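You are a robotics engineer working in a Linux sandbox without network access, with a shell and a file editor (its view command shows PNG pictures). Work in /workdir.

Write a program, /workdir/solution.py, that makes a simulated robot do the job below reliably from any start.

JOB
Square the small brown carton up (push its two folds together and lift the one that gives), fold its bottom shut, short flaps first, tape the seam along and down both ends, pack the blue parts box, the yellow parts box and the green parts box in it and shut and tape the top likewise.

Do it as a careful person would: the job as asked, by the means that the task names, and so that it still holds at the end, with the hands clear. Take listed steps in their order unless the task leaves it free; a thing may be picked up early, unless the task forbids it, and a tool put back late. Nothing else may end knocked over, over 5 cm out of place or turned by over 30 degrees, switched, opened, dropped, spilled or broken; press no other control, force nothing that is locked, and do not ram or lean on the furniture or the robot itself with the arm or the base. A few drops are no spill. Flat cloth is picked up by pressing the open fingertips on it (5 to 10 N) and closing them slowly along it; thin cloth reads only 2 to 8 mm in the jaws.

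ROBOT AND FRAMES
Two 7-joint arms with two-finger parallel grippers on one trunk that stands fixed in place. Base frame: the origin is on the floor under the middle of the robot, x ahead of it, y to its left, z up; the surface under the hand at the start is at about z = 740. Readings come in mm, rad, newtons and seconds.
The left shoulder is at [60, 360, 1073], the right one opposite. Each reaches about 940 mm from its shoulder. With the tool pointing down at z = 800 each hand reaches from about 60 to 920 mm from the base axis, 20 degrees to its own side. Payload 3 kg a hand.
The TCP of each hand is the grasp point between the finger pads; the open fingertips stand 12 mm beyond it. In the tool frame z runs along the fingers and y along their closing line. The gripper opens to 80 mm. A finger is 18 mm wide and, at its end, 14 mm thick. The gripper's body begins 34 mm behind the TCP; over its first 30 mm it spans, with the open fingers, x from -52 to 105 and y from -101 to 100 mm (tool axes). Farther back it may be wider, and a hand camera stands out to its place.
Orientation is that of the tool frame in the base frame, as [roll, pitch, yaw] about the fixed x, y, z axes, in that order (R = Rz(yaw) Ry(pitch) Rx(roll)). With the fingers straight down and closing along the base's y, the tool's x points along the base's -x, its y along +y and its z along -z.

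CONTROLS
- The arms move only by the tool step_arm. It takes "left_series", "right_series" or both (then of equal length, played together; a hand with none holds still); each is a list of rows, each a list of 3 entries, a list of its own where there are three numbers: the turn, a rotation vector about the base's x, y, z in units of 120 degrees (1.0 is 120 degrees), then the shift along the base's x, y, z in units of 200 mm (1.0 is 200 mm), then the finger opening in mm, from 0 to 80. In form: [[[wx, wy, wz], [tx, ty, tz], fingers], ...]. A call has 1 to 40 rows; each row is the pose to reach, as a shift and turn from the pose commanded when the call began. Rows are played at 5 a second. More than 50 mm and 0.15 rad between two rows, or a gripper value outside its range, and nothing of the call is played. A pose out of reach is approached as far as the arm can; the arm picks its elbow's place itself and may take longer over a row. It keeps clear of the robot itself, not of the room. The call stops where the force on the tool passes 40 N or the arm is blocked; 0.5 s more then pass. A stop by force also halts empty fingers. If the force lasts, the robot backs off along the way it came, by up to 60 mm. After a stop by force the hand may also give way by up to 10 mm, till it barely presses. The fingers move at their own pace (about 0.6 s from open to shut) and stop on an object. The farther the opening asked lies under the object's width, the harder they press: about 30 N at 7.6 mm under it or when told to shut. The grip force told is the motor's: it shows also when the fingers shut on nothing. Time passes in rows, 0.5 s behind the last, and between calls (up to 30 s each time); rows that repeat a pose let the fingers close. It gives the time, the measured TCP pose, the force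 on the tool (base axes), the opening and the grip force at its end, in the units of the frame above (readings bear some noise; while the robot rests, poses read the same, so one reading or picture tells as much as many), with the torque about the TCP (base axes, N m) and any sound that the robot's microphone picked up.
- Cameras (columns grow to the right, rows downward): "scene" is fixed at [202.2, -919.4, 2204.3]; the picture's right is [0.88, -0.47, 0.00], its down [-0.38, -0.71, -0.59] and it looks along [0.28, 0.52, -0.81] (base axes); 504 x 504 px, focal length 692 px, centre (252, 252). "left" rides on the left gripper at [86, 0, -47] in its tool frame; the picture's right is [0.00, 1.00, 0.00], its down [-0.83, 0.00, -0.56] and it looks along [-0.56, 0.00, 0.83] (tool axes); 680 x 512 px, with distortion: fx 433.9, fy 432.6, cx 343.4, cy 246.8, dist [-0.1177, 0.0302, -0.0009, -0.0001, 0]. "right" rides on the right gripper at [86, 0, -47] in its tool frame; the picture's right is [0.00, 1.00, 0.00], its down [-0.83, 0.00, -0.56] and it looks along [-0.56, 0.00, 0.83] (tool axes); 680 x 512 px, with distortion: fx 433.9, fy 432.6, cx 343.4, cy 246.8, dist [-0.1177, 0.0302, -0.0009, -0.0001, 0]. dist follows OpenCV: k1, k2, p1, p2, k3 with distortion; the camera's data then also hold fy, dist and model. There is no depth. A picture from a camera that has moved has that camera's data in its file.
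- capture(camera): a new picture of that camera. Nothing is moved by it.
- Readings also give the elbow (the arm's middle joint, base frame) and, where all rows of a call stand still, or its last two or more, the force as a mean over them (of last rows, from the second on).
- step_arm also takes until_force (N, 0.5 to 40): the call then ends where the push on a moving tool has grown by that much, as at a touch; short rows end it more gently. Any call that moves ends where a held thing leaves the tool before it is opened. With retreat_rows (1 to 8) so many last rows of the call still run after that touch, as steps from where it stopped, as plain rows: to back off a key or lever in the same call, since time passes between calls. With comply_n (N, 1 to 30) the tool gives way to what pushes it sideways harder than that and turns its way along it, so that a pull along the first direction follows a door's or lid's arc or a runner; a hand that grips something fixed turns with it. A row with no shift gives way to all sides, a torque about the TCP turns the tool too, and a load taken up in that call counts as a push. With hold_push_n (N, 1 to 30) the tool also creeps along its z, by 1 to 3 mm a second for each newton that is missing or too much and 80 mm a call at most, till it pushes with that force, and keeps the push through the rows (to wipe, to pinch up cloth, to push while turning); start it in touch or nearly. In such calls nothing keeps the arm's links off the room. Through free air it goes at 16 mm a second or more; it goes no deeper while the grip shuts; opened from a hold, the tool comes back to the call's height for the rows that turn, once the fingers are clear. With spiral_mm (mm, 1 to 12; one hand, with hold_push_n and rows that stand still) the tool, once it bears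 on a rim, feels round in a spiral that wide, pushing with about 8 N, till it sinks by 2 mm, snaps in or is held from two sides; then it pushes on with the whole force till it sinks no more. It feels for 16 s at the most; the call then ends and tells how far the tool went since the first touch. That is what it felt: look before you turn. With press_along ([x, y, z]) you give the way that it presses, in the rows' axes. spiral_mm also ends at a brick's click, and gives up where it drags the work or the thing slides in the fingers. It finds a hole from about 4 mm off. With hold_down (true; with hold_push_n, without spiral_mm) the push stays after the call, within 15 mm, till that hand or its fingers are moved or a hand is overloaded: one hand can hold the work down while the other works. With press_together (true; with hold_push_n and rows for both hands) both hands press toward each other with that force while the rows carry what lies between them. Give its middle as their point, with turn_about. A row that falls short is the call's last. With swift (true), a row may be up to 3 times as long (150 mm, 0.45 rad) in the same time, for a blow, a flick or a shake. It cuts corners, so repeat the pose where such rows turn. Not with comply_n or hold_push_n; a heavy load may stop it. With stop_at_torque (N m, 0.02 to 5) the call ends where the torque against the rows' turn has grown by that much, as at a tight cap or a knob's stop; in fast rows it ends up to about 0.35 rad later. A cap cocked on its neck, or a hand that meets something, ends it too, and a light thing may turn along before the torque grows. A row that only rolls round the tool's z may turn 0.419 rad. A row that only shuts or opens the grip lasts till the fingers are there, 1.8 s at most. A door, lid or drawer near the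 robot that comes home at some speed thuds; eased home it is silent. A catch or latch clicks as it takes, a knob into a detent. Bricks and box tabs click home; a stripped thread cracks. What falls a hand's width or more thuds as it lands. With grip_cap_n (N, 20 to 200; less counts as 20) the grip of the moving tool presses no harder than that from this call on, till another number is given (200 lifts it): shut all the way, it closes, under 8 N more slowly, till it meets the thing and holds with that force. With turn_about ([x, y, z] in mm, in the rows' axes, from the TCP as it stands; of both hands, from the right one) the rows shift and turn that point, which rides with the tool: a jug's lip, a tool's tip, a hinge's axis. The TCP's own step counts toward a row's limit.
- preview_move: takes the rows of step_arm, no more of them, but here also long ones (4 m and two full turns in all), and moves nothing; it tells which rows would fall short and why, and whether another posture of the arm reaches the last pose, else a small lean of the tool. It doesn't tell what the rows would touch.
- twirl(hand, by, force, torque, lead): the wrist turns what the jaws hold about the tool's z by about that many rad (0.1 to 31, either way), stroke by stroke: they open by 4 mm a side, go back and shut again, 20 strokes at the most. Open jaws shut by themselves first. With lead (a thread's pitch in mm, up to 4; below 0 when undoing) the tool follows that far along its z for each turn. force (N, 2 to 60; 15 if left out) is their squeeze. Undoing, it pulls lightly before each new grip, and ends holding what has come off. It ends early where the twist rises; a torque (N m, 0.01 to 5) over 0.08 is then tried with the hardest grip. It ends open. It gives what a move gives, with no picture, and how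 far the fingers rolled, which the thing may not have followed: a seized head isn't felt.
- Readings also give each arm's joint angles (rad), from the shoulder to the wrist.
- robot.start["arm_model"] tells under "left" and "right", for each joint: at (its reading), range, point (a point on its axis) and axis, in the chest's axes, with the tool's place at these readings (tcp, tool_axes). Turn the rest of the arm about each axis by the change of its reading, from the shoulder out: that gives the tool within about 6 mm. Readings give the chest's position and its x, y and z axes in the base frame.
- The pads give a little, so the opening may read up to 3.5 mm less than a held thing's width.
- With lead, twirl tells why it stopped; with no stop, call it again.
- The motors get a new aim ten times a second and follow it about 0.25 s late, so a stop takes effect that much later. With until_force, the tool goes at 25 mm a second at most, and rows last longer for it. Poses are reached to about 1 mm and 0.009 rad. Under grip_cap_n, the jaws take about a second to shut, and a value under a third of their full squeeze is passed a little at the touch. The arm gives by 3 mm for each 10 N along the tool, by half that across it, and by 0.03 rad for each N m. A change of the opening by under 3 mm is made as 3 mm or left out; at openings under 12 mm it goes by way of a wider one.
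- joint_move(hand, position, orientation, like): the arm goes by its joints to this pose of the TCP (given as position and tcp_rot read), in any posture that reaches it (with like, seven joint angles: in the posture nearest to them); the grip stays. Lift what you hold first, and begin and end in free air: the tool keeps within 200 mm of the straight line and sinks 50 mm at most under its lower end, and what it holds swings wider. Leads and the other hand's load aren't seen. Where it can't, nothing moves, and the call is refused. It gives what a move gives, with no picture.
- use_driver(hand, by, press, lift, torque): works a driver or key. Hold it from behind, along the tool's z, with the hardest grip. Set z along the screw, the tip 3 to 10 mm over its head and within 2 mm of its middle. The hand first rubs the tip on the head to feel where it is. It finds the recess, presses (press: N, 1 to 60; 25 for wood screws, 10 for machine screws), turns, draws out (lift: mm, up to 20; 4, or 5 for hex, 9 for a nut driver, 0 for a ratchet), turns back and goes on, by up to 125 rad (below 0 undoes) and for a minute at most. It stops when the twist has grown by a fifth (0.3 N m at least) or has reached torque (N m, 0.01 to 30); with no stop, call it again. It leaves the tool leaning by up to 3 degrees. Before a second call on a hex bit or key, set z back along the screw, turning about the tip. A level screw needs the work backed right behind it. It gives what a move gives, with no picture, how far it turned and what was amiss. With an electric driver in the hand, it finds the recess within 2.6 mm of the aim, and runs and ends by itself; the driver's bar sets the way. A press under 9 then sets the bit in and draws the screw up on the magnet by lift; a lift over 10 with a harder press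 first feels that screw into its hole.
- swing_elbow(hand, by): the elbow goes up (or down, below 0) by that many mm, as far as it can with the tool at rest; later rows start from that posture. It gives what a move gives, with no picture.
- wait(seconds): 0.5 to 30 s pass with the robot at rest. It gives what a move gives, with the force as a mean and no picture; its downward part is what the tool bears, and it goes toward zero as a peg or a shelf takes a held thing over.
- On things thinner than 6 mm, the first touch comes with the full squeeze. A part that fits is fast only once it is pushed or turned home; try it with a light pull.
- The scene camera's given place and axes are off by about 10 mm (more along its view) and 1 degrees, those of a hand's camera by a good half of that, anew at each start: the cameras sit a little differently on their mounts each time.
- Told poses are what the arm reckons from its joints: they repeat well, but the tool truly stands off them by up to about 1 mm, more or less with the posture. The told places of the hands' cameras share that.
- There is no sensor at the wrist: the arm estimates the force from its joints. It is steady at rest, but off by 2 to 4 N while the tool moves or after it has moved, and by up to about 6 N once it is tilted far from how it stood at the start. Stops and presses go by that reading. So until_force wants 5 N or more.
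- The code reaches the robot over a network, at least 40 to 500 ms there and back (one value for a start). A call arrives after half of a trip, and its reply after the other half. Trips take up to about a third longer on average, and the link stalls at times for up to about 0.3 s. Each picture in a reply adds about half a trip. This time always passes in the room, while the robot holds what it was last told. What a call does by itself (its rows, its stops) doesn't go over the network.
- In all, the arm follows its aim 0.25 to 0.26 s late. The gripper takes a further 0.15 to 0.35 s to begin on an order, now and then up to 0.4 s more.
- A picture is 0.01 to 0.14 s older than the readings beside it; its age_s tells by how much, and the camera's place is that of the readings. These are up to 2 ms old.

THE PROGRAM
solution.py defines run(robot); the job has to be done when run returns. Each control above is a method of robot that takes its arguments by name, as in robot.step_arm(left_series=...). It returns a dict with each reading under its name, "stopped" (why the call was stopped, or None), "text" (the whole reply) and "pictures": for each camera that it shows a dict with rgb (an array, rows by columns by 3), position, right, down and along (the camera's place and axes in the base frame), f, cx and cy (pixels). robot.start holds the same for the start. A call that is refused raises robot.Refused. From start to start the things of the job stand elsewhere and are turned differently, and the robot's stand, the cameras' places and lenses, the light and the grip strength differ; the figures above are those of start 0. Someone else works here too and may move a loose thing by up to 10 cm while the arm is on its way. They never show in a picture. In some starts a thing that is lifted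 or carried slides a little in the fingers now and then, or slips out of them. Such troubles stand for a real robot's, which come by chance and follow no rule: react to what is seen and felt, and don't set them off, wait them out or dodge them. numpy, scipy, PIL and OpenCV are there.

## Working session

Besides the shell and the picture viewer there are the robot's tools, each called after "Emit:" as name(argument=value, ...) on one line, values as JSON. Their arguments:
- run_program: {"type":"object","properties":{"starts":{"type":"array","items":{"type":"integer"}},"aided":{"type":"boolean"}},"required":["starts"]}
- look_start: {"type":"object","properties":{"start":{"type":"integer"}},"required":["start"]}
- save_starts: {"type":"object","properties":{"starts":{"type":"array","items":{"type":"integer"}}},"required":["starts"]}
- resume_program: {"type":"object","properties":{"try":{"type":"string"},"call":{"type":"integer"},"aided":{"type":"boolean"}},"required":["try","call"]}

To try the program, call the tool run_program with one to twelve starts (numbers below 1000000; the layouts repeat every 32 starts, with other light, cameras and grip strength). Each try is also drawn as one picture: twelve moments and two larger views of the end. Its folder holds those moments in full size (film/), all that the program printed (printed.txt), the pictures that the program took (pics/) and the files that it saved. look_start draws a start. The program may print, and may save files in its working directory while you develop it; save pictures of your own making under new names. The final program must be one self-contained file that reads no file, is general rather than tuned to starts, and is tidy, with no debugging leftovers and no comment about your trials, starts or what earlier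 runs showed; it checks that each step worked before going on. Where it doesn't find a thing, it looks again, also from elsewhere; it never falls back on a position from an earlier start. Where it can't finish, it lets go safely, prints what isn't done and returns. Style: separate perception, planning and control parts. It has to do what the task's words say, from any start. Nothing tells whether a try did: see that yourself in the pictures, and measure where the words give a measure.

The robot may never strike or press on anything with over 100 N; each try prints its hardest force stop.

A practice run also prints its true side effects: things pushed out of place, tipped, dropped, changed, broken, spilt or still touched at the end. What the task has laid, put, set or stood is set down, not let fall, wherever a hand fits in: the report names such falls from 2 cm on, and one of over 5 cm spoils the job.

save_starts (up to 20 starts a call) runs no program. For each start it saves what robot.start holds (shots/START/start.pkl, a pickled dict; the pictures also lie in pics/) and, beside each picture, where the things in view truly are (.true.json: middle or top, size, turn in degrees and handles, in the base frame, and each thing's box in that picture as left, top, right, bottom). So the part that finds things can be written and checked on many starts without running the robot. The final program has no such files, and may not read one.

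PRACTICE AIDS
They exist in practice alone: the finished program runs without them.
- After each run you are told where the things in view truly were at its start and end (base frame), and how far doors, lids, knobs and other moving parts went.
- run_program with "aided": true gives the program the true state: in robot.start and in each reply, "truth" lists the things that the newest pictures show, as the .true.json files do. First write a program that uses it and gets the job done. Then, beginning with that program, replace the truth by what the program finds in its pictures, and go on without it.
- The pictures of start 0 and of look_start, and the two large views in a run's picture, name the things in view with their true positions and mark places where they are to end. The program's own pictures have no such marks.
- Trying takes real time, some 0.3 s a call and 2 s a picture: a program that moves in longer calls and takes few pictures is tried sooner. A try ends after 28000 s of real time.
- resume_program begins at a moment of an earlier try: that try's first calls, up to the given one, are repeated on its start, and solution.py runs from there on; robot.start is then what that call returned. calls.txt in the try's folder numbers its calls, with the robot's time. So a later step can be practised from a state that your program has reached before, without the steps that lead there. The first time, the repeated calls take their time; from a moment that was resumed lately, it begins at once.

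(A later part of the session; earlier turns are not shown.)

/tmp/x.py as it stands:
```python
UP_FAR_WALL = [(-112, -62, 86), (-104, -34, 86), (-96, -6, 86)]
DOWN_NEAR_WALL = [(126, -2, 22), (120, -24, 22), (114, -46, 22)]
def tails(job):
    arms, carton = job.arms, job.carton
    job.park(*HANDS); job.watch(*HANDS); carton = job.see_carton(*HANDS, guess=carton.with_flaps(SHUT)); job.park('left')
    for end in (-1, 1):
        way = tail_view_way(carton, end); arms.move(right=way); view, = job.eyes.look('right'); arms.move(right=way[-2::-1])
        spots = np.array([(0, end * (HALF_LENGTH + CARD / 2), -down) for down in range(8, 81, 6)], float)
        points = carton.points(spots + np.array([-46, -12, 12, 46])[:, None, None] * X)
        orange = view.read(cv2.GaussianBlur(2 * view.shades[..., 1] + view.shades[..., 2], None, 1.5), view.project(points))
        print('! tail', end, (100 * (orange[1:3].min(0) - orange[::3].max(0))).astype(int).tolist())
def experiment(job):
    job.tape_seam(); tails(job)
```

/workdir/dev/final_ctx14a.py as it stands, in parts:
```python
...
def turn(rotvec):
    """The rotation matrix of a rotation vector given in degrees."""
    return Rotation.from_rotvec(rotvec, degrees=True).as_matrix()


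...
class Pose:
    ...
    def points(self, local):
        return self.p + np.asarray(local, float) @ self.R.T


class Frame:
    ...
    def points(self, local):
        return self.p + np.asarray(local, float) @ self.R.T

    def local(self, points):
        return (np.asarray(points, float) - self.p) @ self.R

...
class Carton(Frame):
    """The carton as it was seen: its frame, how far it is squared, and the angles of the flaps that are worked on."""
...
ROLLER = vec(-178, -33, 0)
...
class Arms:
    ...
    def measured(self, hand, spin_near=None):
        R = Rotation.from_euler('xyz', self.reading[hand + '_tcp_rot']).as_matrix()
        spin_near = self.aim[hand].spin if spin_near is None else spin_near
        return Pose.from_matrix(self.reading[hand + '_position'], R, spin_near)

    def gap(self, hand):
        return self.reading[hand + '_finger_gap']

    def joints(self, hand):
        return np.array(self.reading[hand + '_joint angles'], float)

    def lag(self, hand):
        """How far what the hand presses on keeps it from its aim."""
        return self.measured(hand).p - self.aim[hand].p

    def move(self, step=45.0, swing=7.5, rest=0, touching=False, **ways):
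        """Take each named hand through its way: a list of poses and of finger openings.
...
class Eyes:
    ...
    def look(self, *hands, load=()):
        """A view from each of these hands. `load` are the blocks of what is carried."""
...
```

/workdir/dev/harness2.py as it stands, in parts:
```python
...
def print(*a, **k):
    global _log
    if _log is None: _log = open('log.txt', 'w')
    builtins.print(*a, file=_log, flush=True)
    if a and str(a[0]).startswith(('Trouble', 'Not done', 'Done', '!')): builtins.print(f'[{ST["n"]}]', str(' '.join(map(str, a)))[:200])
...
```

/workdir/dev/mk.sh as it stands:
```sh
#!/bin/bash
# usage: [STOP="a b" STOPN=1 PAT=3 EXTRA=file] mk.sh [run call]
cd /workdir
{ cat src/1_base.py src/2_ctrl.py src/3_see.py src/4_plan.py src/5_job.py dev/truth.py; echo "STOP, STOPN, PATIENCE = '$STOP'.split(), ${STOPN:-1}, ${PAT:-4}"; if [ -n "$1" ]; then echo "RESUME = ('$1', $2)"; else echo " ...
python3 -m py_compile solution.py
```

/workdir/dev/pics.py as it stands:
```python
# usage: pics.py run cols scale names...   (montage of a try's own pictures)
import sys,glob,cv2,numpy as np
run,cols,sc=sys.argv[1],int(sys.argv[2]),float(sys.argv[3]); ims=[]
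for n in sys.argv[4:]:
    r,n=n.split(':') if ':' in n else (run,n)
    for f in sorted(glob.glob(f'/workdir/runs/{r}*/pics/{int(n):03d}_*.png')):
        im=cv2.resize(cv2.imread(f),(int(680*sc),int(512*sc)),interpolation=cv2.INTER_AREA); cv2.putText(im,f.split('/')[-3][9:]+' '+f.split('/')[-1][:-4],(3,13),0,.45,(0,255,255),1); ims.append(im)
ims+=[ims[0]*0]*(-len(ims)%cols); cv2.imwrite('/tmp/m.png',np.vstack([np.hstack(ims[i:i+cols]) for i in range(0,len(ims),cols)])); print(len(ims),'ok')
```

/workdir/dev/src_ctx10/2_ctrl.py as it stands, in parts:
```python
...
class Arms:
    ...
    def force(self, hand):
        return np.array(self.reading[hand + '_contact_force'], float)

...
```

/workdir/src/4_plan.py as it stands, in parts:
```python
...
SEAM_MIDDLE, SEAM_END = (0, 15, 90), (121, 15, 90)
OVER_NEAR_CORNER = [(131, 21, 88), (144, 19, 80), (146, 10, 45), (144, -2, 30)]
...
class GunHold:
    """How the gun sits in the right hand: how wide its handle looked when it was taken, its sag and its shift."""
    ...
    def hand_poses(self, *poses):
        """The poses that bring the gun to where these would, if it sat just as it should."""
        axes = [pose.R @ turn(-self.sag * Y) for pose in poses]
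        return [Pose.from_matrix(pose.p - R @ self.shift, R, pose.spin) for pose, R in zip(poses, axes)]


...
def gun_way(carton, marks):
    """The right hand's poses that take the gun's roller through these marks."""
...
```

Emit:
run_program(starts=[138,146,224,217], aided=true)

```text
start 138: the program ran to its end; ended at 1026 s after 426 calls; force stops 0; side effects: none; picture: runs/097_start138/film.png
truly, at the start (base frame, mm): small brown carton middle [730.0, -100.0, 742.0], turned -90.0 degrees; blue parts box middle [915.0, 106.0, 760.0], turned 109.0 degrees; small brown carton inside top [685.0, -100.0, 828.0], turned -90.0 degrees; yellow parts box middle [658.0, 217.0, 760.0], turned 137.0 degrees; green parts box middle [815.0, 119.0, 760.0], turned 89.0 degrees; small brown carton front bottom flap middle [636.0, -100.0, 742.0], turned to 0.0 degrees (shut 90.0, open 0.0); red button middle [640.0, 380.0, 746.0], turned -90.0 degrees; small brown carton left bottom flap middle [640.0, -65.0, 749.0], turned to 0.0 degrees (shut 90.0, open 0.0); small brown carton back bottom flap middle [636.0, -270.0, 752.0], turned to 0.0 degrees (shut 90.0, open 0.0); small brown carton right bottom flap middle [640.0, -305.0, 745.0], turned to -0.0 degrees (shut 90.0, open 0.0); blue upper shell middle [760.0, 360.0, 750.0], turned 5.0 degrees; small brown carton left wall middle [730.0, -65.0, 749.0], turned to 2.0 degrees (shut 90.0, open 0.0); cream shaft socket middle [633.0, 459.0, 750.0], turned -80.0 degrees; small brown carton back wall middle [730.0, -270.0, 752.0], turned to 178.0 degrees (shut 90.0, open 0.0); white catch middle [699.0, 465.0, 745.0], turned -105.0 degrees; small brown carton right wall middle [730.0, -305.0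, 745.0], turned to 2.0 degrees (shut 90.0, open 0.0)
truly, at the end (base frame, mm): small brown carton middle [649.0, -303.0, 792.0], turned 170.0 degrees; red button middle [640.0, 380.0, 746.0], turned -90.0 degrees; cream shaft socket middle [633.0, 459.0, 750.0], turned -80.0 degrees; yellow lock block middle [620.0, 555.0, 748.0], turned -70.0 degrees; white catch middle [699.0, 465.0, 745.0], turned -105.0 degrees; blue upper shell middle [760.0, 360.0, 750.0], turned 5.0 degrees; small brown carton front top flap middle [656.0, -260.0, 843.0], turned to 90.2 degrees (shut 90.0, open 0.0)
truly, parts that move: small brown carton front bottom flap turns from 90 (shut) to 0 (open) degrees: 0 at the start, -3.7 to 90.3 on the way, 90 at the end; small brown carton left bottom flap turns from 90 (shut) to 0 (open) degrees: 0 at the start, 0 to 117.4 on the way, 89.7 at the end; small brown carton back bottom flap turns from 90 (shut) to 0 (open) degrees: 0 at the start, -3 to 90.3 on the way, 90 at the end; small brown carton right bottom flap turns from 90 (shut) to 0 (open) degrees: -0 at the start, -0.6 to 118.8 on the way, 89.7 at the end; small brown carton left wall turns from 90 (shut) to 0 (open) degrees: 2 at the start, 2 to 90 on the way, 89.2 at the end; small brown carton back wall turns from 90 (shut) to 0 (open) degrees: 178 at the start, 90 to 178 on the way, 90.8 at the end; small brown carton right wall turns from 90 (shut) to 0 (open) degrees: 2 at the start, 2 to 90 on the way, 89.2 at the end; small brown carton left top flap turns from 90 (shut) to 0 (open) degrees: 0 at the start, -0.1 to 117.4 on the way, 90 at the end
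[135] ! grip 43.9
[170] ! tail -1 53
[173] ! tail 1 53
[243] ! moved yellow [658. 217. 760.] -> [742.  -6. 760.] tilt 0 in liftbox
[249] ! moved yellow [742.  -6. 760.] -> [792. -51. 760.] tilt 0 in pick
[251] Trouble in pack: the yellow parts box is not where it was.
[388] ! grip 43.7
[422] ! tail -1 80
[425] ! tail 1 80
[426] Done.

start 146: the program ran to its end; ended at 881 s after 381 calls; force stops 0; side effects: none; picture: runs/097_start146/film.png
truly, at the start (base frame, mm): small brown carton middle [730.0, -150.0, 742.0], turned -90.0 degrees; blue parts box middle [618.0, 146.0, 760.0], turned 138.0 degrees; small brown carton inside top [685.0, -150.0, 828.0], turned -90.0 degrees; yellow parts box middle [731.0, 130.0, 760.0], turned 78.0 degrees; green parts box middle [855.0, 68.0, 760.0], turned -126.0 degrees; red button middle [640.0, 330.0, 746.0], turned -90.0 degrees; small brown carton back bottom flap middle [636.0, -320.0, 752.0], turned to 0.0 degrees (shut 90.0, open 0.0); small brown carton front bottom flap middle [636.0, -150.0, 742.0], turned to 0.0 degrees (shut 90.0, open 0.0); small brown carton left bottom flap middle [640.0, -115.0, 749.0], turned to 0.0 degrees (shut 90.0, open 0.0); cream shaft socket middle [633.0, 408.0, 750.0], turned -80.0 degrees; small brown carton right bottom flap middle [640.0, -355.0, 745.0], turned to -0.0 degrees (shut 90.0, open 0.0); blue upper shell middle [760.0, 310.0, 750.0], turned 5.0 degrees; small brown carton back wall middle [730.0, -320.0, 752.0], turned to 178.0 degrees (shut 90.0, open 0.0); white catch middle [699.0, 415.0, 745.0], turned -105.0 degrees; small brown carton left wall middle [730.0, -115.0, 749.0], turned to 2.0 degrees (shut 90.0, open 0.0); small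 brown carton right wall middle [730.0, -355.0, 745.0], turned to 2.0 degrees (shut 90.0, open 0.0)
truly, at the end (base frame, mm): small brown carton middle [677.0, -313.0, 792.0], turned 175.0 degrees; cream shaft socket middle [633.0, 408.0, 750.0], turned -80.0 degrees; red button middle [640.0, 330.0, 746.0], turned -90.0 degrees; yellow lock block middle [620.0, 505.0, 748.0], turned -70.0 degrees; white catch middle [699.0, 415.0, 745.0], turned -105.0 degrees; blue upper shell middle [760.0, 310.0, 750.0], turned 5.0 degrees; small brown carton front top flap middle [681.0, -270.0, 843.0], turned to 90.2 degrees (shut 90.0, open 0.0); small brown carton right top flap middle [606.0, -219.0, 839.0], turned to 90.0 degrees (shut 90.0, open 0.0)
truly, parts that move: small brown carton back bottom flap turns from 90 (shut) to 0 (open) degrees: 0 at the start, -3.1 to 90.3 on the way, 90 at the end; small brown carton front bottom flap turns from 90 (shut) to 0 (open) degrees: 0 at the start, -4.2 to 90.3 on the way, 90 at the end; small brown carton left bottom flap turns from 90 (shut) to 0 (open) degrees: 0 at the start, 0 to 118.3 on the way, 89.7 at the end; small brown carton right bottom flap turns from 90 (shut) to 0 (open) degrees: -0 at the start, -0.3 to 119.6 on the way, 89.7 at the end; small brown carton back wall turns from 90 (shut) to 0 (open) degrees: 178 at the start, 90.6 to 178 on the way, 90.7 at the end; small brown carton left wall turns from 90 (shut) to 0 (open) degrees: 2 at the start, 2 to 89.4 on the way, 89.3 at the end; small brown carton right wall turns from 90 (shut) to 0 (open) degrees: 2 at the start, 2 to 89.4 on the way, 89.3 at the end; small brown carton left top flap turns from 90 (shut) to 0 (open) degrees: 0 at the start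, -1.1 to 119.2 on the way, 90 at the end
[134] ! grip 44.5
[169] ! tail -1 53
[172] ! tail 1 53
[234] ! moved yellow [731. 130. 760.] -> [632.  67. 760.] tilt 0 in liftbox
[341] ! grip 44.1
[376] ! tail -1 80
[379] ! tail 1 80
[381] Done.

start 224: the program ran to its end; ended at 1005 s after 442 calls; force stops 0; side effects: none; picture: runs/097_start224/film.png
truly, at the start (base frame, mm): small brown carton middle [730.0, -100.0, 742.0], turned -90.0 degrees; blue parts box middle [637.0, 227.0, 760.0], turned 119.0 degrees; small brown carton inside top [685.0, -100.0, 828.0], turned -90.0 degrees; yellow parts box middle [662.0, 92.0, 760.0], turned 39.0 degrees; green parts box middle [856.0, 103.0, 760.0], turned -52.0 degrees; small brown carton front bottom flap middle [636.0, -100.0, 742.0], turned to 0.0 degrees (shut 90.0, open 0.0); small brown carton left bottom flap middle [640.0, -65.0, 749.0], turned to 0.0 degrees (shut 90.0, open 0.0); small brown carton back bottom flap middle [636.0, -270.0, 752.0], turned to 0.0 degrees (shut 90.0, open 0.0); small brown carton right bottom flap middle [640.0, -305.0, 745.0], turned to -0.0 degrees (shut 90.0, open 0.0); small brown carton left wall middle [730.0, -65.0, 749.0], turned to 2.0 degrees (shut 90.0, open 0.0); small brown carton back wall middle [730.0, -270.0, 752.0], turned to 178.0 degrees (shut 90.0, open 0.0); red button middle [640.0, 380.0, 746.0], turned -90.0 degrees; small brown carton right wall middle [730.0, -305.0, 745.0], turned to 2.0 degrees (shut 90.0, open 0.0); blue upper shell middle [760.0, 360.0, 750.0], turned 5.0 degrees; cream shaft socket middle [633.0, 459.0, 750.0], turned -80.0 degrees; small brown carton left top flap middle [820.0, -65.0, 749.0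], turned to 0.0 degrees (shut 90.0, open 0.0)
truly, at the end (base frame, mm): small brown carton middle [658.0, -296.0, 792.0], turned 170.0 degrees; blue parts box middle [713.0, -23.0, 760.0], turned 178.0 degrees; yellow parts box middle [810.0, 258.0, 760.0], turned 180.0 degrees; green parts box middle [856.0, 103.0, 760.0], turned -52.0 degrees; red button middle [640.0, 380.0, 746.0], turned -90.0 degrees; cream shaft socket middle [633.0, 459.0, 750.0], turned -80.0 degrees; small brown carton front top flap middle [658.0, -295.0, 886.0], turned to 1.0 degrees (shut 90.0, open 0.0); yellow lock block middle [620.0, 555.0, 748.0], turned -70.0 degrees; small brown carton right top flap middle [550.0, -189.0, 882.0], turned to -0.0 degrees (shut 90.0, open 0.0); blue upper shell middle [760.0, 360.0, 750.0], turned 5.0 degrees
truly, parts that move: small brown carton front bottom flap turns from 90 (shut) to 0 (open) degrees: 0 at the start, -5.1 to 90.3 on the way, 90.1 at the end; small brown carton left bottom flap turns from 90 (shut) to 0 (open) degrees: 0 at the start, 0 to 117.3 on the way, 89.9 at the end; small brown carton back bottom flap turns from 90 (shut) to 0 (open) degrees: 0 at the start, -2.9 to 90.3 on the way, 90.1 at the end; small brown carton right bottom flap turns from 90 (shut) to 0 (open) degrees: -0 at the start, -0.3 to 119.2 on the way, 89.9 at the end; small brown carton left wall turns from 90 (shut) to 0 (open) degrees: 2 at the start, 2 to 90.2 on the way, 87.7 at the end; small brown carton back wall turns from 90 (shut) to 0 (open) degrees: 178 at the start, 89.8 to 178 on the way, 92.3 at the end; small brown carton right wall turns from 90 (shut) to 0 (open) degrees: 2 at the start, 2 to 90.2 on the way, 87.7 at the end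; small brown carton left top flap turns from 90 (shut) to 0 (open) degrees: 0 at the start, 0 to 0 on the way, 0 at the end
[30] ! moved yellow [662.  92. 760.] -> [810. 258. 760.] tilt 0 in liftbox
[138] ! grip 20.9
[173] ! tail -1 56
[176] ! tail 1 5
[176] Trouble in inspect_tape: the tape does not reach down both ends.
[214] ! grip 21.1
[249] ! tail -1 56
[252] ! tail 1 5
[252] Trouble in inspect_tape: the tape does not reach down both ends.
[290] ! grip 21.2
[325] ! tail -1 56
[328] ! tail 1 5
[328] Trouble in inspect_tape: the tape does not reach down both ends.
[366] ! grip 21.1
[401] ! tail -1 56
[404] ! tail 1 56
[432] ! moved blue p [637. 227. 760.] -> [715.  42. 760.] tilt 0 in liftbox
[438] ! moved blue p [715.  42. 760.] -> [713. -23. 760.] tilt 0 in pick
[440] Trouble in pack: the blue parts box is not where it was.
[442] Not done: packing the blue parts box; packing the yellow parts box; packing the green parts box; shutting and taping its top.

start 217: the program ran to its end; ended at 867 s after 382 calls; force stops 0; side effects: none; picture: runs/097_start217/film.png
truly, at the start (base frame, mm): small brown carton middle [725.0, -290.0, 742.0], turned -89.0 degrees; blue parts box middle [604.0, 9.0, 760.0], turned 96.0 degrees; small brown carton inside top [680.0, -291.0, 828.0], turned -89.0 degrees; yellow parts box middle [695.0, 5.0, 760.0], turned -69.0 degrees; green parts box middle [788.0, 98.0, 760.0], turned 93.0 degrees; small brown carton left bottom flap middle [634.0, -257.0, 749.0], turned to 0.0 degrees (shut 90.0, open 0.0); small brown carton front bottom flap middle [631.0, -292.0, 742.0], turned to 0.0 degrees (shut 90.0, open 0.0); small brown carton left wall middle [724.0, -255.0, 749.0], turned to 2.0 degrees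 (shut 90.0, open 0.0); small brown carton back bottom flap middle [635.0, -462.0, 752.0], turned to 0.0 degrees (shut 90.0, open 0.0); red button middle [640.0, 230.0, 746.0], turned -90.0 degrees; small brown carton right bottom flap middle [639.0, -497.0, 745.0], turned to -0.0 degrees (shut 90.0, open 0.0); small brown carton back wall middle [729.0, -460.0, 752.0], turned to 178.0 degrees (shut 90.0, open 0.0); blue upper shell middle [760.0, 210.0, 750.0], turned 5.0 degrees; cream shaft socket middle [633.0, 309.0, 750.0], turned -80.0 degrees; white catch middle [699.0, 315.0, 745.0], turned -105.0 degrees; small brown carton left top flap middle [814.0, -253.0, 749.0], turned to 0.0 degrees (shut 90.0, open 0.0)
truly, at the end (base frame, mm): small brown carton middle [656.0, -302.0, 792.0], turned 170.0 degrees; yellow lock block middle [620.0, 405.0, 748.0], turned -70.0 degrees; cream shaft socket middle [633.0, 309.0, 750.0], turned -80.0 degrees; red button middle [640.0, 230.0, 746.0], turned -90.0 degrees; white catch middle [699.0, 315.0, 745.0], turned -105.0 degrees; small brown carton front top flap middle [663.0, -260.0, 843.0], turned to 90.2 degrees (shut 90.0, open 0.0)
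truly, parts that move: small brown carton left bottom flap turns from 90 (shut) to 0 (open) degrees: 0 at the start, 0 to 116.1 on the way, 89.7 at the end; small brown carton front bottom flap turns from 90 (shut) to 0 (open) degrees: 0 at the start, -4 to 90.3 on the way, 90 at the end; small brown carton left wall turns from 90 (shut) to 0 (open) degrees: 2 at the start, 2 to 90.6 on the way, 89.3 at the end; small brown carton back bottom flap turns from 90 (shut) to 0 (open) degrees: 0 at the start, -2.9 to 90.3 on the way, 90 at the end; small brown carton right bottom flap turns from 90 (shut) to 0 (open) degrees: -0 at the start, -0.3 to 117.8 on the way, 89.7 at the end; small brown carton back wall turns from 90 (shut) to 0 (open) degrees: 178 at the start, 89.4 to 178 on the way, 90.7 at the end; small brown carton left top flap turns from 90 (shut) to 0 (open) degrees: 0 at the start, -0.6 to 118.7 on the way, 90 at the end; small brown carton right wall turns from 90 (shut) to 0 (open) degrees: 2 at the start, 2 to 90.6 on the way, 89.3 at the end
[30] ! moved blue p [604.   9. 760.] -> [642. 126. 760.] tilt 0 in liftbox
[41] ! moved yellow [695.   5. 760.] -> [654.  30. 760.] tilt 0 in liftbox
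[148] ! grip 19.3
[183] ! tail -1 53
[186] ! tail 1 53
[342] ! grip 20.5
[377] ! tail -1 80
[380] ! tail 1 80
[382] Done.
```

```bash
cd /workdir; grep -E "SAG|TAPE|inhand (roll)|roll:" runs/097_start224/log.txt | cut -c1-150 | sed -n '1,30p'; echo; grep -E "roll:|CARTON (inspect|see_carton).*op.*\[90. 90. 90" runs/097_start146/log.txt | cut -c1-150; ls runs/097_start224/pics/*.png | sed 's/.*\///' | sed -n '52,130p' | tr '\n' ' '
```

```text
    [140] SAG [0.  0.3] x0.2 true -0.1 -0.5 x0.5
  [141] roll:1947 | r lag[-1.1 -1.7  0.6] F[-1.  -6.9 -2.1] g23.8   j4=1.54
    [141] inhand roll red t c[-38.3  20.5  -1.1] h[53.5 -5.  -0.5] tilt 89 g23.8 z1041
  [142] roll:1947 | r lag[-1.5 -2.5 -0.1] F[-1.4 -7.3 -4.1] g25.3 rip, rip  j4=1.61
    [142] inhand roll red t c[-37.9  23.4  -1.2] h[51.6 -8.8  0.3] tilt 89 g25.3 z1096
  [143] roll:1947 | r lag[0.4 0.7 8.8] F[-2.5 -4.6 15.1] g22.0 rip  j4=1.47
    [143] inhand roll red t c[-43.5  17.4  -0.6] h[50.4  0.4  0.2] tilt 90 g22.0 z1125
  [144] roll:1947 | r lag[1.3 1.1 5.6] F[-3.4 -3.2  8.9] g22.0   j4=1.47
    [144] inhand roll red t c[-42.6  16.8  -1.6] h[50.4 -0.4 -0.3] tilt 90 g22.0 z1125
  [145] roll:1947 | r lag[0.3 0.  5.5] F[-2.4 -5.2 13.7] g22.0 rip, rip, rip  j4=1.94
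    [145] inhand roll red t c[-43.5  17.2  -1. ] h[50.5  0.2 -0.5] tilt 90 g22.0 z1124
  [149] roll:1947 | r lag[-0.3  0.1  0.3] F[-2.6 -1.2 -0.7] g22.2 rip, rip, rip  j4=2.36
    [149] inhand roll red t c[-43.1  16.   -1.2] h[50.7  1.7 -0.2] tilt 89 g22.2 z1119
  [150] roll:1947 | r lag[-0.3  0.9 -0.2] F[-1.9  1.6 -1.9] g23.8   j4=2.95
    [150] inhand roll red t c[-45.4  12.6  -1. ] h[49.3  4.9  0.3] tilt 89 g23.8 z1019
  [151] roll:1947 | r lag[0.6 1.2 0.5] F[-3.5  2.  -1.9] g25.8   j4=2.87
    [151] inhand roll red t c[-46.9   8.4  -1.6] h[47.1  9.2 -0.2] tilt 89 g25.8 z976
  [152] roll:1947 | r lag[-0.6 -0.3 -0.3] F[-3.6 -2.6 -2.1] g22.0 snap  j4=2.84
    [152] inhand roll red t c[-47.7  17.   -1.7] h[46.3  0.  -0. ] tilt 89 g22.0 z1065
    [155] SAG [0.6 1.5] x-3.0 true -0.2 -0.5 x-8.1
    [157] SAG None x-3.0 true 18.9 0.7 x-7.6
    [168] TAPE 1.00 (23, 92, 96) (23, 26, 90)
    [173] TAPE 1.00 (10, 43, 50)
    [176] TAPE 0.00 (10, -3, 0)
    [216] SAG [-0.5 -0.3] x-0.4 true -0.5 -1.0 x0.1
  [217] roll:1947 | r lag[-1.4 -1.7  0.7] F[-2.2 -7.2 -2.5] g23.8   j4=1.54
    [217] inhand roll red t c[-38.   21.   -0.8] h[52.7 -5.7  0.8] tilt 90 g23.8 z1042
  [218] roll:1947 | r lag[-1.2 -1.6  0.2] F[-3.7 -7.7 -3.9] g25.5 rip, rip  j4=1.62
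    [218] inhand roll red t c[-37.9  24.7  -1.4] h[51.6 -9.4 -0.2] tilt 90 g25.5 z1098
  [219] roll:1947 | r lag[0.4 0.6 8.3] F[-1.9 -6.  15.4] g22.0 rip  j4=1.47

    [125] CARTON see_carton [ 678.6 -222.8  923. ] 74.9 op87.7 [90. 90. 90. 90.] err[-0.6 -0.8  0.1  0. ] [-0. -0. -0.  0.] (8, 0.98, 1375, 0.9) 0.4s 
  [137] roll:1947 | r lag[-1.1 -2.6  1.3] F[ -0.  -11.8  -3. ] g22.8   j4=1.49
  [138] roll:1947 | r lag[-1.4 -2.5  1.2] F[  0.5 -10.3  -3.8] g23.3 rip  j4=1.57
  [139] roll:1947 | r lag[0.5 0.2 4.5] F[ 1.4 -3.   4.9] g21.8 rip, rip  j4=1.41
  [140] roll:1947 | r lag[0.6 0.3 5.6] F[ 1.4 -3.5  7.6] g21.8   j4=1.41
  [141] roll:1947 | r lag[0.9 0.1 5.2] F[ 1.  -3.2 10. ] g21.8 rip, rip, rip  j4=1.91
  [145] roll:1947 | r lag[ 0.8 -0.5  4.4] F[ 1.5 -4.1 10.8] g21.8 rip, rip, rip  j4=2.32
  [146] roll:1947 | r lag[ 0.6  2.2 -0.1] F[ 1.   4.1 -3. ] g21.8 rip  j4=2.93
  [147] roll:1947 | r lag[ 0.3  3.7 -0.4] F[ 1.3  5.8 -2.1] g21.8 rip, rip  j4=2.85
  [148] roll:1947 | r lag[-0.   1.   0.6] F[ 2.1 -2.2 -2.9] g21.8 snap  j4=2.81
    [164] CARTON inspect_tape [ 697.2 -226.9  923. ] 78.5 op87.6 [90. 90. 90. 90.] err[-0.1 -1.8  0.  -0.1] [-0.  0. -0. -0.] (8, 0.97, 1659, 0.76) 0.
    [332] CARTON see_carton [ 669.1 -224.8  839.6] 83.1 op90.8 [90. 90. 90. 90.] err[-0.2 -1.1  0.1  0.1] [-0. -0. -0. -0.] (8, 0.96, 1354, 0.91) 0.4s
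  [344] roll:1947 | r lag[-1.6 -2.4  0.8] F[  0.9 -10.6  -3.6] g22.8 rip  j4=1.32
  [345] roll:1947 | r lag[-2.2 -2.9  0.8] F[  1.4 -11.8  -4.9] g24.2 rip, snap, rip, rip  j4=1.45
  [346] roll:1947 | r lag[ 0.1 -0.3  4.7] F[ 1.2 -1.2  5.8] g21.8 rip  j4=1.29
  [347] roll:1947 | r lag[ 0.1 -0.2  4.1] F[ 1.9 -5.4  8.4] g21.8 rip, rip, rip  j4=1.84
  [348] roll:1947 | r lag[ 0.6 -0.4  5.6] F[ 0.9 -4.9  8.7] g21.8   j4=1.84
  [352] roll:1947 | r lag[0.5 1.4 1. ] F[0.3 2.5 0.7] g21.8 rip, rip, rip  j4=2.27
  [353] roll:1947 | r lag[ 0.1  4.4 -0.9] F[ 0.1  6.5 -3. ] g22.1 rip  j4=2.79
  [354] roll:1947 | r lag[ 0.2  4.2 -0.8] F[ 0.9  7.7 -2.9] g22.1 rip, rip, snap, rip  j4=2.70
  [355] roll:1947 | r lag[ 0.  -0.4 -0.3] F[-0.9 -1.  -5.2] g22.1 snap  j4=2.71
    [371] CARTON inspect_tape [ 685.5 -227.6  839.6] 85.1 op90.5 [90. 90. 90. 90.] err[-0.9 -1.6  0.3 -0.2] [-0. -0. -0. -0.] (8, 1.0, 1536, 0.75) 0.5
187_right.png 189_right.png 194_right.png 200_left.png 201_right.png 206_right.png 209_right.png 213_left.png 214_right.png 217_left.png 218_right.png 220_left.png 221_right.png 223_left.png 224_right.png 226_left.png 227_right.png 229_left.png 230_right.png 240_left.png 241_right.png 245_right.png 247_right.png 250_right.png 253_right.png 270_right.png 273_right.png 278_right.png 283_left.png 284_right.png 289_right.png 292_right.png 296_left.png 297_right.png 299_left.png 300_right.png 302_left.png 303_right.png 305_left.png 306_right.png 309_left.png 310_right.png 312_left.png 313_right.png 322_left.png 323_right.png 327_right.png 329_right.png 332_right.png 335_right.png 352_right.png 354_right.png 359_right.png 364_left.png 365_right.png 370_right.png 373_right.png 377_left.png 378_right.png 380_left.png 381_right.png 383_left.png 384_right.png 386_left.png 387_right.png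 390_left.png 391_right.png 393_left.png 394_right.png 403_left.png 404_right.png 408_right.png 410_right.png 413_right.png 416_right.png 432_right.png 434_right.png 439_right.png 445_left.png 
```

```bash
cd /workdir; python3 dev/pics.py 097_start224 4 0.5 201 209 292 373 $(ls runs/097_start146/pics/*.png | tail -3 | sed 's/.*\///; s/_.*//; s/^/097_start146:/')  097_start217:$(ls runs/097_start217/pics/*.png | tail -1 | sed 's/.*\///; s/_.*//'); grep -E "roll:" runs/097_start138/log.txt runs/097_start217/log.txt -h | cut -c1-110
```

```text
8 ok
  [138] roll:1947 | r lag[-1.6 -3.   1.7] F[ 0.2 -8.4 -3.7] g23.0   j4=1.56
  [139] roll:1947 | r lag[-1.7 -2.9  1.7] F[ -1.7 -10.3  -6.6] g23.0 rip  j4=1.64
  [140] roll:1947 | r lag[0.1 0.1 3.6] F[-0.9 -1.5  0.8] g22.0 rip, rip  j4=1.50
  [141] roll:1947 | r lag[ 0.2 -0.3  5.5] F[-1.6 -1.6  4.4] g22.0   j4=1.49
  [142] roll:1947 | r lag[ 0.1 -0.5  5.5] F[-1.5 -3.2  8.3] g22.0 rip, rip, rip  j4=1.97
  [146] roll:1947 | r lag[0.7 1.4 1.6] F[-0.3  2.5  1.1] g22.0 rip, rip, rip  j4=2.38
  [147] roll:1947 | r lag[ 0.4  3.1 -1.1] F[-1.8  8.5 -4.8] g22.0 rip  j4=2.95
  [148] roll:1947 | r lag[0.2 3.5 0.3] F[-0.8  7.8 -5.3] g22.0 rip, rip  j4=2.86
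  [149] roll:1947 | r lag[0.  0.2 0.1] F[-1.3 -0.3 -7. ] g22.0 snap  j4=2.85
  [391] roll:1947 | r lag[-0.2 -2.5  1.3] F[-1.2 -8.9 -4.7] g23.0 rip  j4=1.42
  [392] roll:1947 | r lag[-1.  -2.7  0.8] F[ -0.7 -10.4  -5.1] g24.5 rip, snap, rip, rip  j4=1.54
  [393] roll:1947 | r lag[ 0.8 -1.   6.4] F[-1.3 -2.9  7.8] g22.0 rip  j4=1.39
  [394] roll:1947 | r lag[ 1.1 -0.8  6.3] F[-1.6 -3.2 11.3] g22.0 rip, rip, rip  j4=1.90
  [398] roll:1947 | r lag[1.4 1.4 0.6] F[-0.6  2.7 -0.2] g22.0 rip, rip, rip  j4=2.33
  [399] roll:1947 | r lag[ 1.   4.1 -1.3] F[-1.8  9.  -4.6] g22.8 rip  j4=2.83
  [400] roll:1947 | r lag[ 0.7  4.1 -1.4] F[-1.1  8.8 -5.4] g24.5 rip, snap, rip  j4=2.73
  [401] roll:1947 | r lag[ 0.7 -0.2  0.1] F[-0.6 -2.4 -4.2] g22.0   j4=2.76
  [151] roll:1947 | r lag[-0.3 -2.1 -0.6] F[ 3.  -5.9 -3.8] g23.4   j4=1.52
  [152] roll:1947 | r lag[-1.3 -1.6 -0.3] F[ 3.9 -3.2 -5.1] g24.8 rip, rip  j4=1.61
  [153] roll:1947 | r lag[0.7 0.  6.9] F[ 4.3 -1.8 12.8] g22.1 rip  j4=1.46
  [154] roll:1947 | r lag[ 0.3 -0.6  5.6] F[ 5.6 -0.5  9.5] g22.1   j4=1.45
  [155] roll:1947 | r lag[ 1.2 -0.7  5.9] F[ 3.6 -2.6 13.3] g22.1 rip, rip, rip  j4=1.94
  [159] roll:1947 | r lag[ 0.9 -1.5  4.8] F[ 6.  -1.5 16.2] g22.1 rip, rip, rip  j4=2.35
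  [160] roll:1947 | r lag[ 0.1  1.2 -1.1] F[ 3.6  5.  -4.2] g24.1 rip  j4=2.94
  [161] roll:1947 | r lag[-0.1  1.6 -0.9] F[ 4.2  5.6 -3.5] g26.1 rip  j4=2.86
  [162] roll:1947 | r lag[-0.1 -0.6 -1. ] F[ 1.5 -0.4 -5. ] g23.8 snap  j4=2.83
  [345] roll:1947 | r lag[-0.9 -1.8  0.8] F[ 1.5 -6.7 -4.9] g23.4 rip  j4=1.37
  [346] roll:1947 | r lag[-0.8 -1.4  0.7] F[ 4.8 -5.7 -3.7] g25.4 rip, snap, rip, rip  j4=1.50
  [347] roll:1947 | r lag[ 0.4 -0.3  6.9] F[ 5.1 -1.8  5.3] g22.1 rip  j4=1.34
  [348] roll:1947 | r lag[ 0.5 -0.4  5.6] F[ 5.  -1.8  5.3] g22.1   j4=1.34
  [349] roll:1947 | r lag[-0.4 -1.2  5.5] F[ 5.  -2.1  7.4] g22.1 rip, rip, rip  j4=1.87
  [353] roll:1947 | r lag[-0.1  0.7  1.2] F[ 4.8  2.3 -0.1] g22.1 rip, rip, rip  j4=2.30
  [354] roll:1947 | r lag[-0.3  1.   0.7] F[ 2.7  2.9 -2.8] g23.8 rip  j4=2.81
  [355] roll:1947 | r lag[ 0.1  1.  -0. ] F[ 3.3  2.5 -4.6] g26.1 rip, snap, rip, rip  j4=2.71
  [356] roll:1947 | r lag[-0.5 -0.5  0.9] F[ 2.9 -0.4 -3.8] g23.8 snap  j4=2.74
```

View /tmp/m.png

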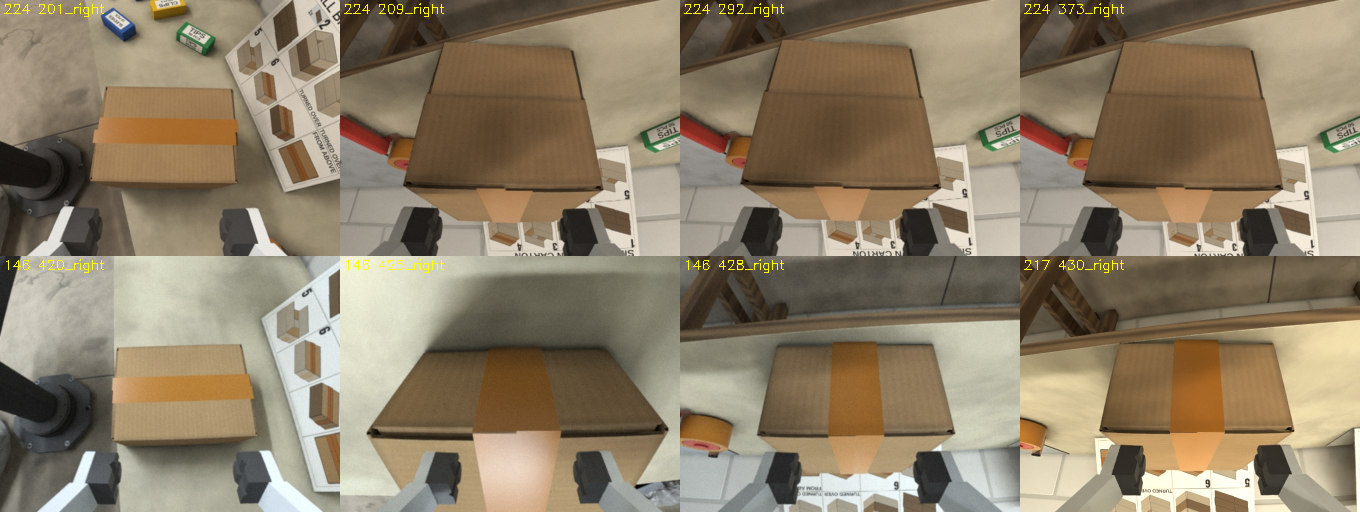

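```bash
cd /workdir; grep -E "CARTON see_carton" runs/097_start224/log.txt | sed -n 1,12p | grep "90. 90. 90" | cut -c1-120; cat > dev/x12.py <<'E'
def experiment(job):
    arms = job.arms; arms.opening['right'] = 0; carton = job.carton = Carton(*CARTON, 88, (90,) * 4)
    hold = GunHold(None, -3.0); hold.shift[2] = 0.3; done = [SEAM_END]
    arms.aim['right'] = arms.measured('right', -100); job.eyes.look('right')
    def roll(*marks):
        arms.move(right=hold.hand_poses(*gun_way(carton, [done[-1], *marks])), rest=1, touching=True); done.extend(marks)
        m = arms.measured('right'); g = [g for g in arms.reading['truth'] if g['name'].endswith('gun')][0]
        c, h = [(np.array(p, float) - m.p) @ m.R for p in (g['centre'], g['handles'][0])]
        th = np.degrees(np.arctan2(h[1] - c[1], h[0] - c[0]) - np.arctan2(-17.5, 93.2))
        r = carton.local(m.points(h + turn(th * Z) @ (ROLLER - 54.5 * X)))
        print('!', marks[-1], f'th {th:.1f} g {arms.gap("right"):.1f} roller {r[1:].round(1)} lag {(arms.lag("right") @ carton.R)[1]:.1f} F {(arms.force("right") @ carton.R)[1:].round(1)} j4 {arms.joints("right")[3]:.2f}', arms.reading.get('heard') or '')
    for marks in PROBES: roll(*marks)
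E
cat > /tmp/v.py <<'E'
CARTON = ((669.6, -224.5, 923), 75.3)
PROBES = [OVER_NEAR_CORNER, [(134, -2, 22)], [(130, -2, 22)], [(126, -2, 22)], [(124, 4, 22)], [(122, 10, 22)], [(120, 16, 22)], [(118, 4, 22)], [(116, -10, 22)], [(114, -30, 22)]]
E
cat /tmp/v.py dev/x12.py > /tmp/x.py; EXTRA=/tmp/x.py dev/mk.sh
```

```text
    [129] CARTON see_carton [ 673.3 -217.   923. ] 73.4 op87.7 [90. 90. 90. 90.] err[ 0.5  0.4  0.2 -0. ] [-0. -0. -0. -
    [205] CARTON see_carton [ 673.8 -216.5  923. ] 73.2 op88.4 [90. 90. 90. 90.] err[ 0.6 -0.2 -0.   0.7] [-0. -0. -0.  
```

Emit:
resume_program(try="097_start224", call=149, aided=true)

```text
start 224: the program ran to its end; ended at 327 s after 11 calls; force stops 0; side effects: pc carton back bottom is still touched; pc gun is still touched; picture: runs/098_start224/film.png
truly, at the start (base frame, mm): small brown carton middle [730.0, -100.0, 742.0], turned -90.0 degrees; blue parts box middle [637.0, 227.0, 760.0], turned 119.0 degrees; small brown carton inside top [685.0, -100.0, 828.0], turned -90.0 degrees; yellow parts box middle [662.0, 92.0, 760.0], turned 39.0 degrees; green parts box middle [856.0, 103.0, 760.0], turned -52.0 degrees; small brown carton front bottom flap middle [636.0, -100.0, 742.0], turned to 0.0 degrees (shut 90.0, open 0.0); small brown carton left bottom flap middle [640.0, -65.0, 749.0], turned to 0.0 degrees (shut 90.0, open 0.0); small brown carton back bottom flap middle [636.0, -270.0, 752.0], turned to 0.0 degrees (shut 90.0, open 0.0); small brown carton right bottom flap middle [640.0, -305.0, 745.0], turned to -0.0 degrees (shut 90.0, open 0.0); small brown carton left wall middle [730.0, -65.0, 749.0], turned to 2.0 degrees (shut 90.0, open 0.0); small brown carton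 back wall middle [730.0, -270.0, 752.0], turned to 178.0 degrees (shut 90.0, open 0.0); red button middle [640.0, 380.0, 746.0], turned -90.0 degrees; small brown carton right wall middle [730.0, -305.0, 745.0], turned to 2.0 degrees (shut 90.0, open 0.0); blue upper shell middle [760.0, 360.0, 750.0], turned 5.0 degrees; cream shaft socket middle [633.0, 459.0, 750.0], turned -80.0 degrees; small brown carton left top flap middle [820.0, -65.0, 749.0], turned to 0.0 degrees (shut 90.0, open 0.0)
truly, at the end (base frame, mm): small brown carton middle [645.0, -299.0, 876.0], turned -17.0 degrees; blue parts box middle [637.0, 227.0, 760.0], turned 119.0 degrees; small brown carton inside top [670.0, -216.0, 921.0], turned -17.0 degrees; yellow parts box middle [810.0, 258.0, 760.0], turned 180.0 degrees; green parts box middle [856.0, 103.0, 760.0], turned -52.0 degrees; small brown carton back bottom flap middle [689.0, -176.0, 927.0], turned to 90.3 degrees (shut 90.0, open 0.0); red tape gun middle [452.0, -168.0, 980.0], turned -15.0 degrees; small brown carton back wall middle [702.0, -135.0, 876.0], turned to 92.3 degrees (shut 90.0, open 0.0); small brown carton left bottom flap middle [598.0, -196.0, 923.0], turned to 90.0 degrees (shut 90.0, open 0.0); small brown carton front bottom flap middle [658.0, -258.0, 927.0], turned to 90.2 degrees (shut 90.0, open 0.0); small brown carton right bottom flap middle [749.0, -239.0, 923.0], turned to 90.0 degrees (shut 90.0, open 0.0); small brown carton left wall middle [557.0, -182.0, 876.0], turned to 87.7 degrees (shut 90.0, open 0.0); small brown carton back top flap middle [702.0, -135.0, 783.0], turned to -0.1 degrees (shut 90.0, open 0.0); small brown carton right wall middle [790.0, -253.0, 876.0], turned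 to 87.7 degrees (shut 90.0, open 0.0); small brown carton left top flap middle [557.0, -182.0, 786.0], turned to 0.0 degrees (shut 90.0, open 0.0); small brown carton front top flap middle [646.0, -298.0, 783.0], turned to 1.8 degrees (shut 90.0, open 0.0)
truly, parts that move: small brown carton front bottom flap turns from 90 (shut) to 0 (open) degrees: 0 at the start, -5.1 to 90.3 on the way, 90.2 at the end; small brown carton left bottom flap turns from 90 (shut) to 0 (open) degrees: 0 at the start, 0 to 117.3 on the way, 90 at the end; small brown carton back bottom flap turns from 90 (shut) to 0 (open) degrees: 0 at the start, -2.9 to 90.3 on the way, 90.3 at the end; small brown carton right bottom flap turns from 90 (shut) to 0 (open) degrees: -0 at the start, -0.3 to 119.2 on the way, 90 at the end; small brown carton left wall turns from 90 (shut) to 0 (open) degrees: 2 at the start, 2 to 90.2 on the way, 87.7 at the end; small brown carton back wall turns from 90 (shut) to 0 (open) degrees: 178 at the start, 89.8 to 178 on the way, 92.3 at the end; small brown carton right wall turns from 90 (shut) to 0 (open) degrees: 2 at the start, 2 to 90.2 on the way, 87.7 at the end; small brown carton left top flap turns from 90 (shut) to 0 (open) degrees: 0 at the start, 0 to 0 on the way, 0 at the end
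[2] ! (144, -2, 30) th 0.3 g 22.0 roller [142.4  -1.7] lag -0.2 F [-1.9 -2.7] j4 2.97 
[3] ! (134, -2, 22) th 2.4 g 22.6 roller [137.7  -8.8] lag 1.2 F [-0.8 -1.9] j4 2.98 
[4] ! (130, -2, 22) th 4.6 g 23.6 roller [137.7 -14.9] lag 0.7 F [ 0.7 -1. ] j4 2.96 
[5] ! (126, -2, 22) th 6.7 g 24.1 roller [137.5 -20.8] lag 1.3 F [-0.1 -2.3] j4 2.95 
[6] ! (124, 4, 22) th 7.9 g 24.5 roller [137.8 -18.3] lag 0.9 F [ 0.4 -2.9] j4 2.95 
[7] ! (122, 10, 22) th 9.3 g 25.1 roller [137.7 -15.1] lag 0.5 F [ 0.8 -2. ] j4 2.95 
[8] ! (120, 16, 22) th 9.7 g 25.3 roller [137.6 -11.4] lag 0.9 F [ 0.9 -2.4] j4 2.94 
[9] ! (118, 4, 22) th 11.0 g 25.5 roller [138.6 -26.1] lag 1.4 F [ 0.9 -1. ] j4 2.93 rip
[10] ! (116, -10, 22) th 11.6 g 25.8 roller [137.9 -41.8] lag 1.4 F [ 1.8 -1.8] j4 2.91 
[11] ! (114, -30, 22) th 12.4 g 26.2 roller [138.1 -63.2] lag 1.9 F [-0.1 -1.5] j4 2.89
```

```bash
cd /workdir; ls src dev runs | head -150; wc -l src/*.py
```

```text
dev:
ALL
base.py
calib0.py
col.py
crop.py
dry.py
e1.py
e2.py
e3.py
e4.py
e5.py
e6.py
e7.py
ed.py
fake.py
farprob.py
final.py
final_ctx13a.py
final_ctx14a.py
final_try.py
flaps.py
guns.pkl
harness.py
harness2.py
kin.py
lay.py
load.py
mk.sh
mk2.sh
mont.py
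pics.py
plantest.py
plantest2.py
see.py
sheet.py
show.py
slides.py
src_ctx10
src_ctx12
src_ctx13a
src_ctx14a
src_ctx5
src_ctx6
src_ctx7
src_ctx8
src_ctx9
test_box.py
test_carton.py
test_cast.py
test_gun.py
test_seed.py
test_slide.py
test_tape.py
test_things.py
trk.py
truth.py
truth_eyes.py
walls.py
x1.py
x10.py
x11.py
x12.py
x2.py
x3.py
x4.py
x5.py
x6.py
x7.py
x8.py
x9.py

runs:
002_start1
004_start0
005_start10
006_start10
007_start10
008_start10
009_start10
010_start10
011_start10
012_start10
013_start10
014_start10
015_start10
016_start10
017_start10
018_start10
019_start10
020_start10
021_start10
022_start10
023_start10
024_start10
025_start10
026_start10
027_start10
028_start10
029_start10
030_start10
031_start10
032_start10
033_start10
034_start10
035_start10
036_start10
037_start10
038_start10
039_start10
040_start10
041_start10
042_start10
043_start10
044_start10
045_start10
046_start10
047_start10
048_start10
049_start10
050_start10
051_start10
052_start10
053_start10
054_start10
055_start10
056_start10
057_start33
057_start38
057_start45
058_start41
058_start45
058_start57
059_start41
060_start41
060_start57
061_start35
061_start41
061_start51
061_start57
062_start35
062_start66
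062_start69
062_start72
062_start77
062_start80
063_start100
063_start35
063_start75
063_start77
   209 src/1_base.py
   125 src/2_ctrl.py
   624 src/3_see.py
   533 src/4_plan.py
   687 src/5_job.py
  2178 total
```

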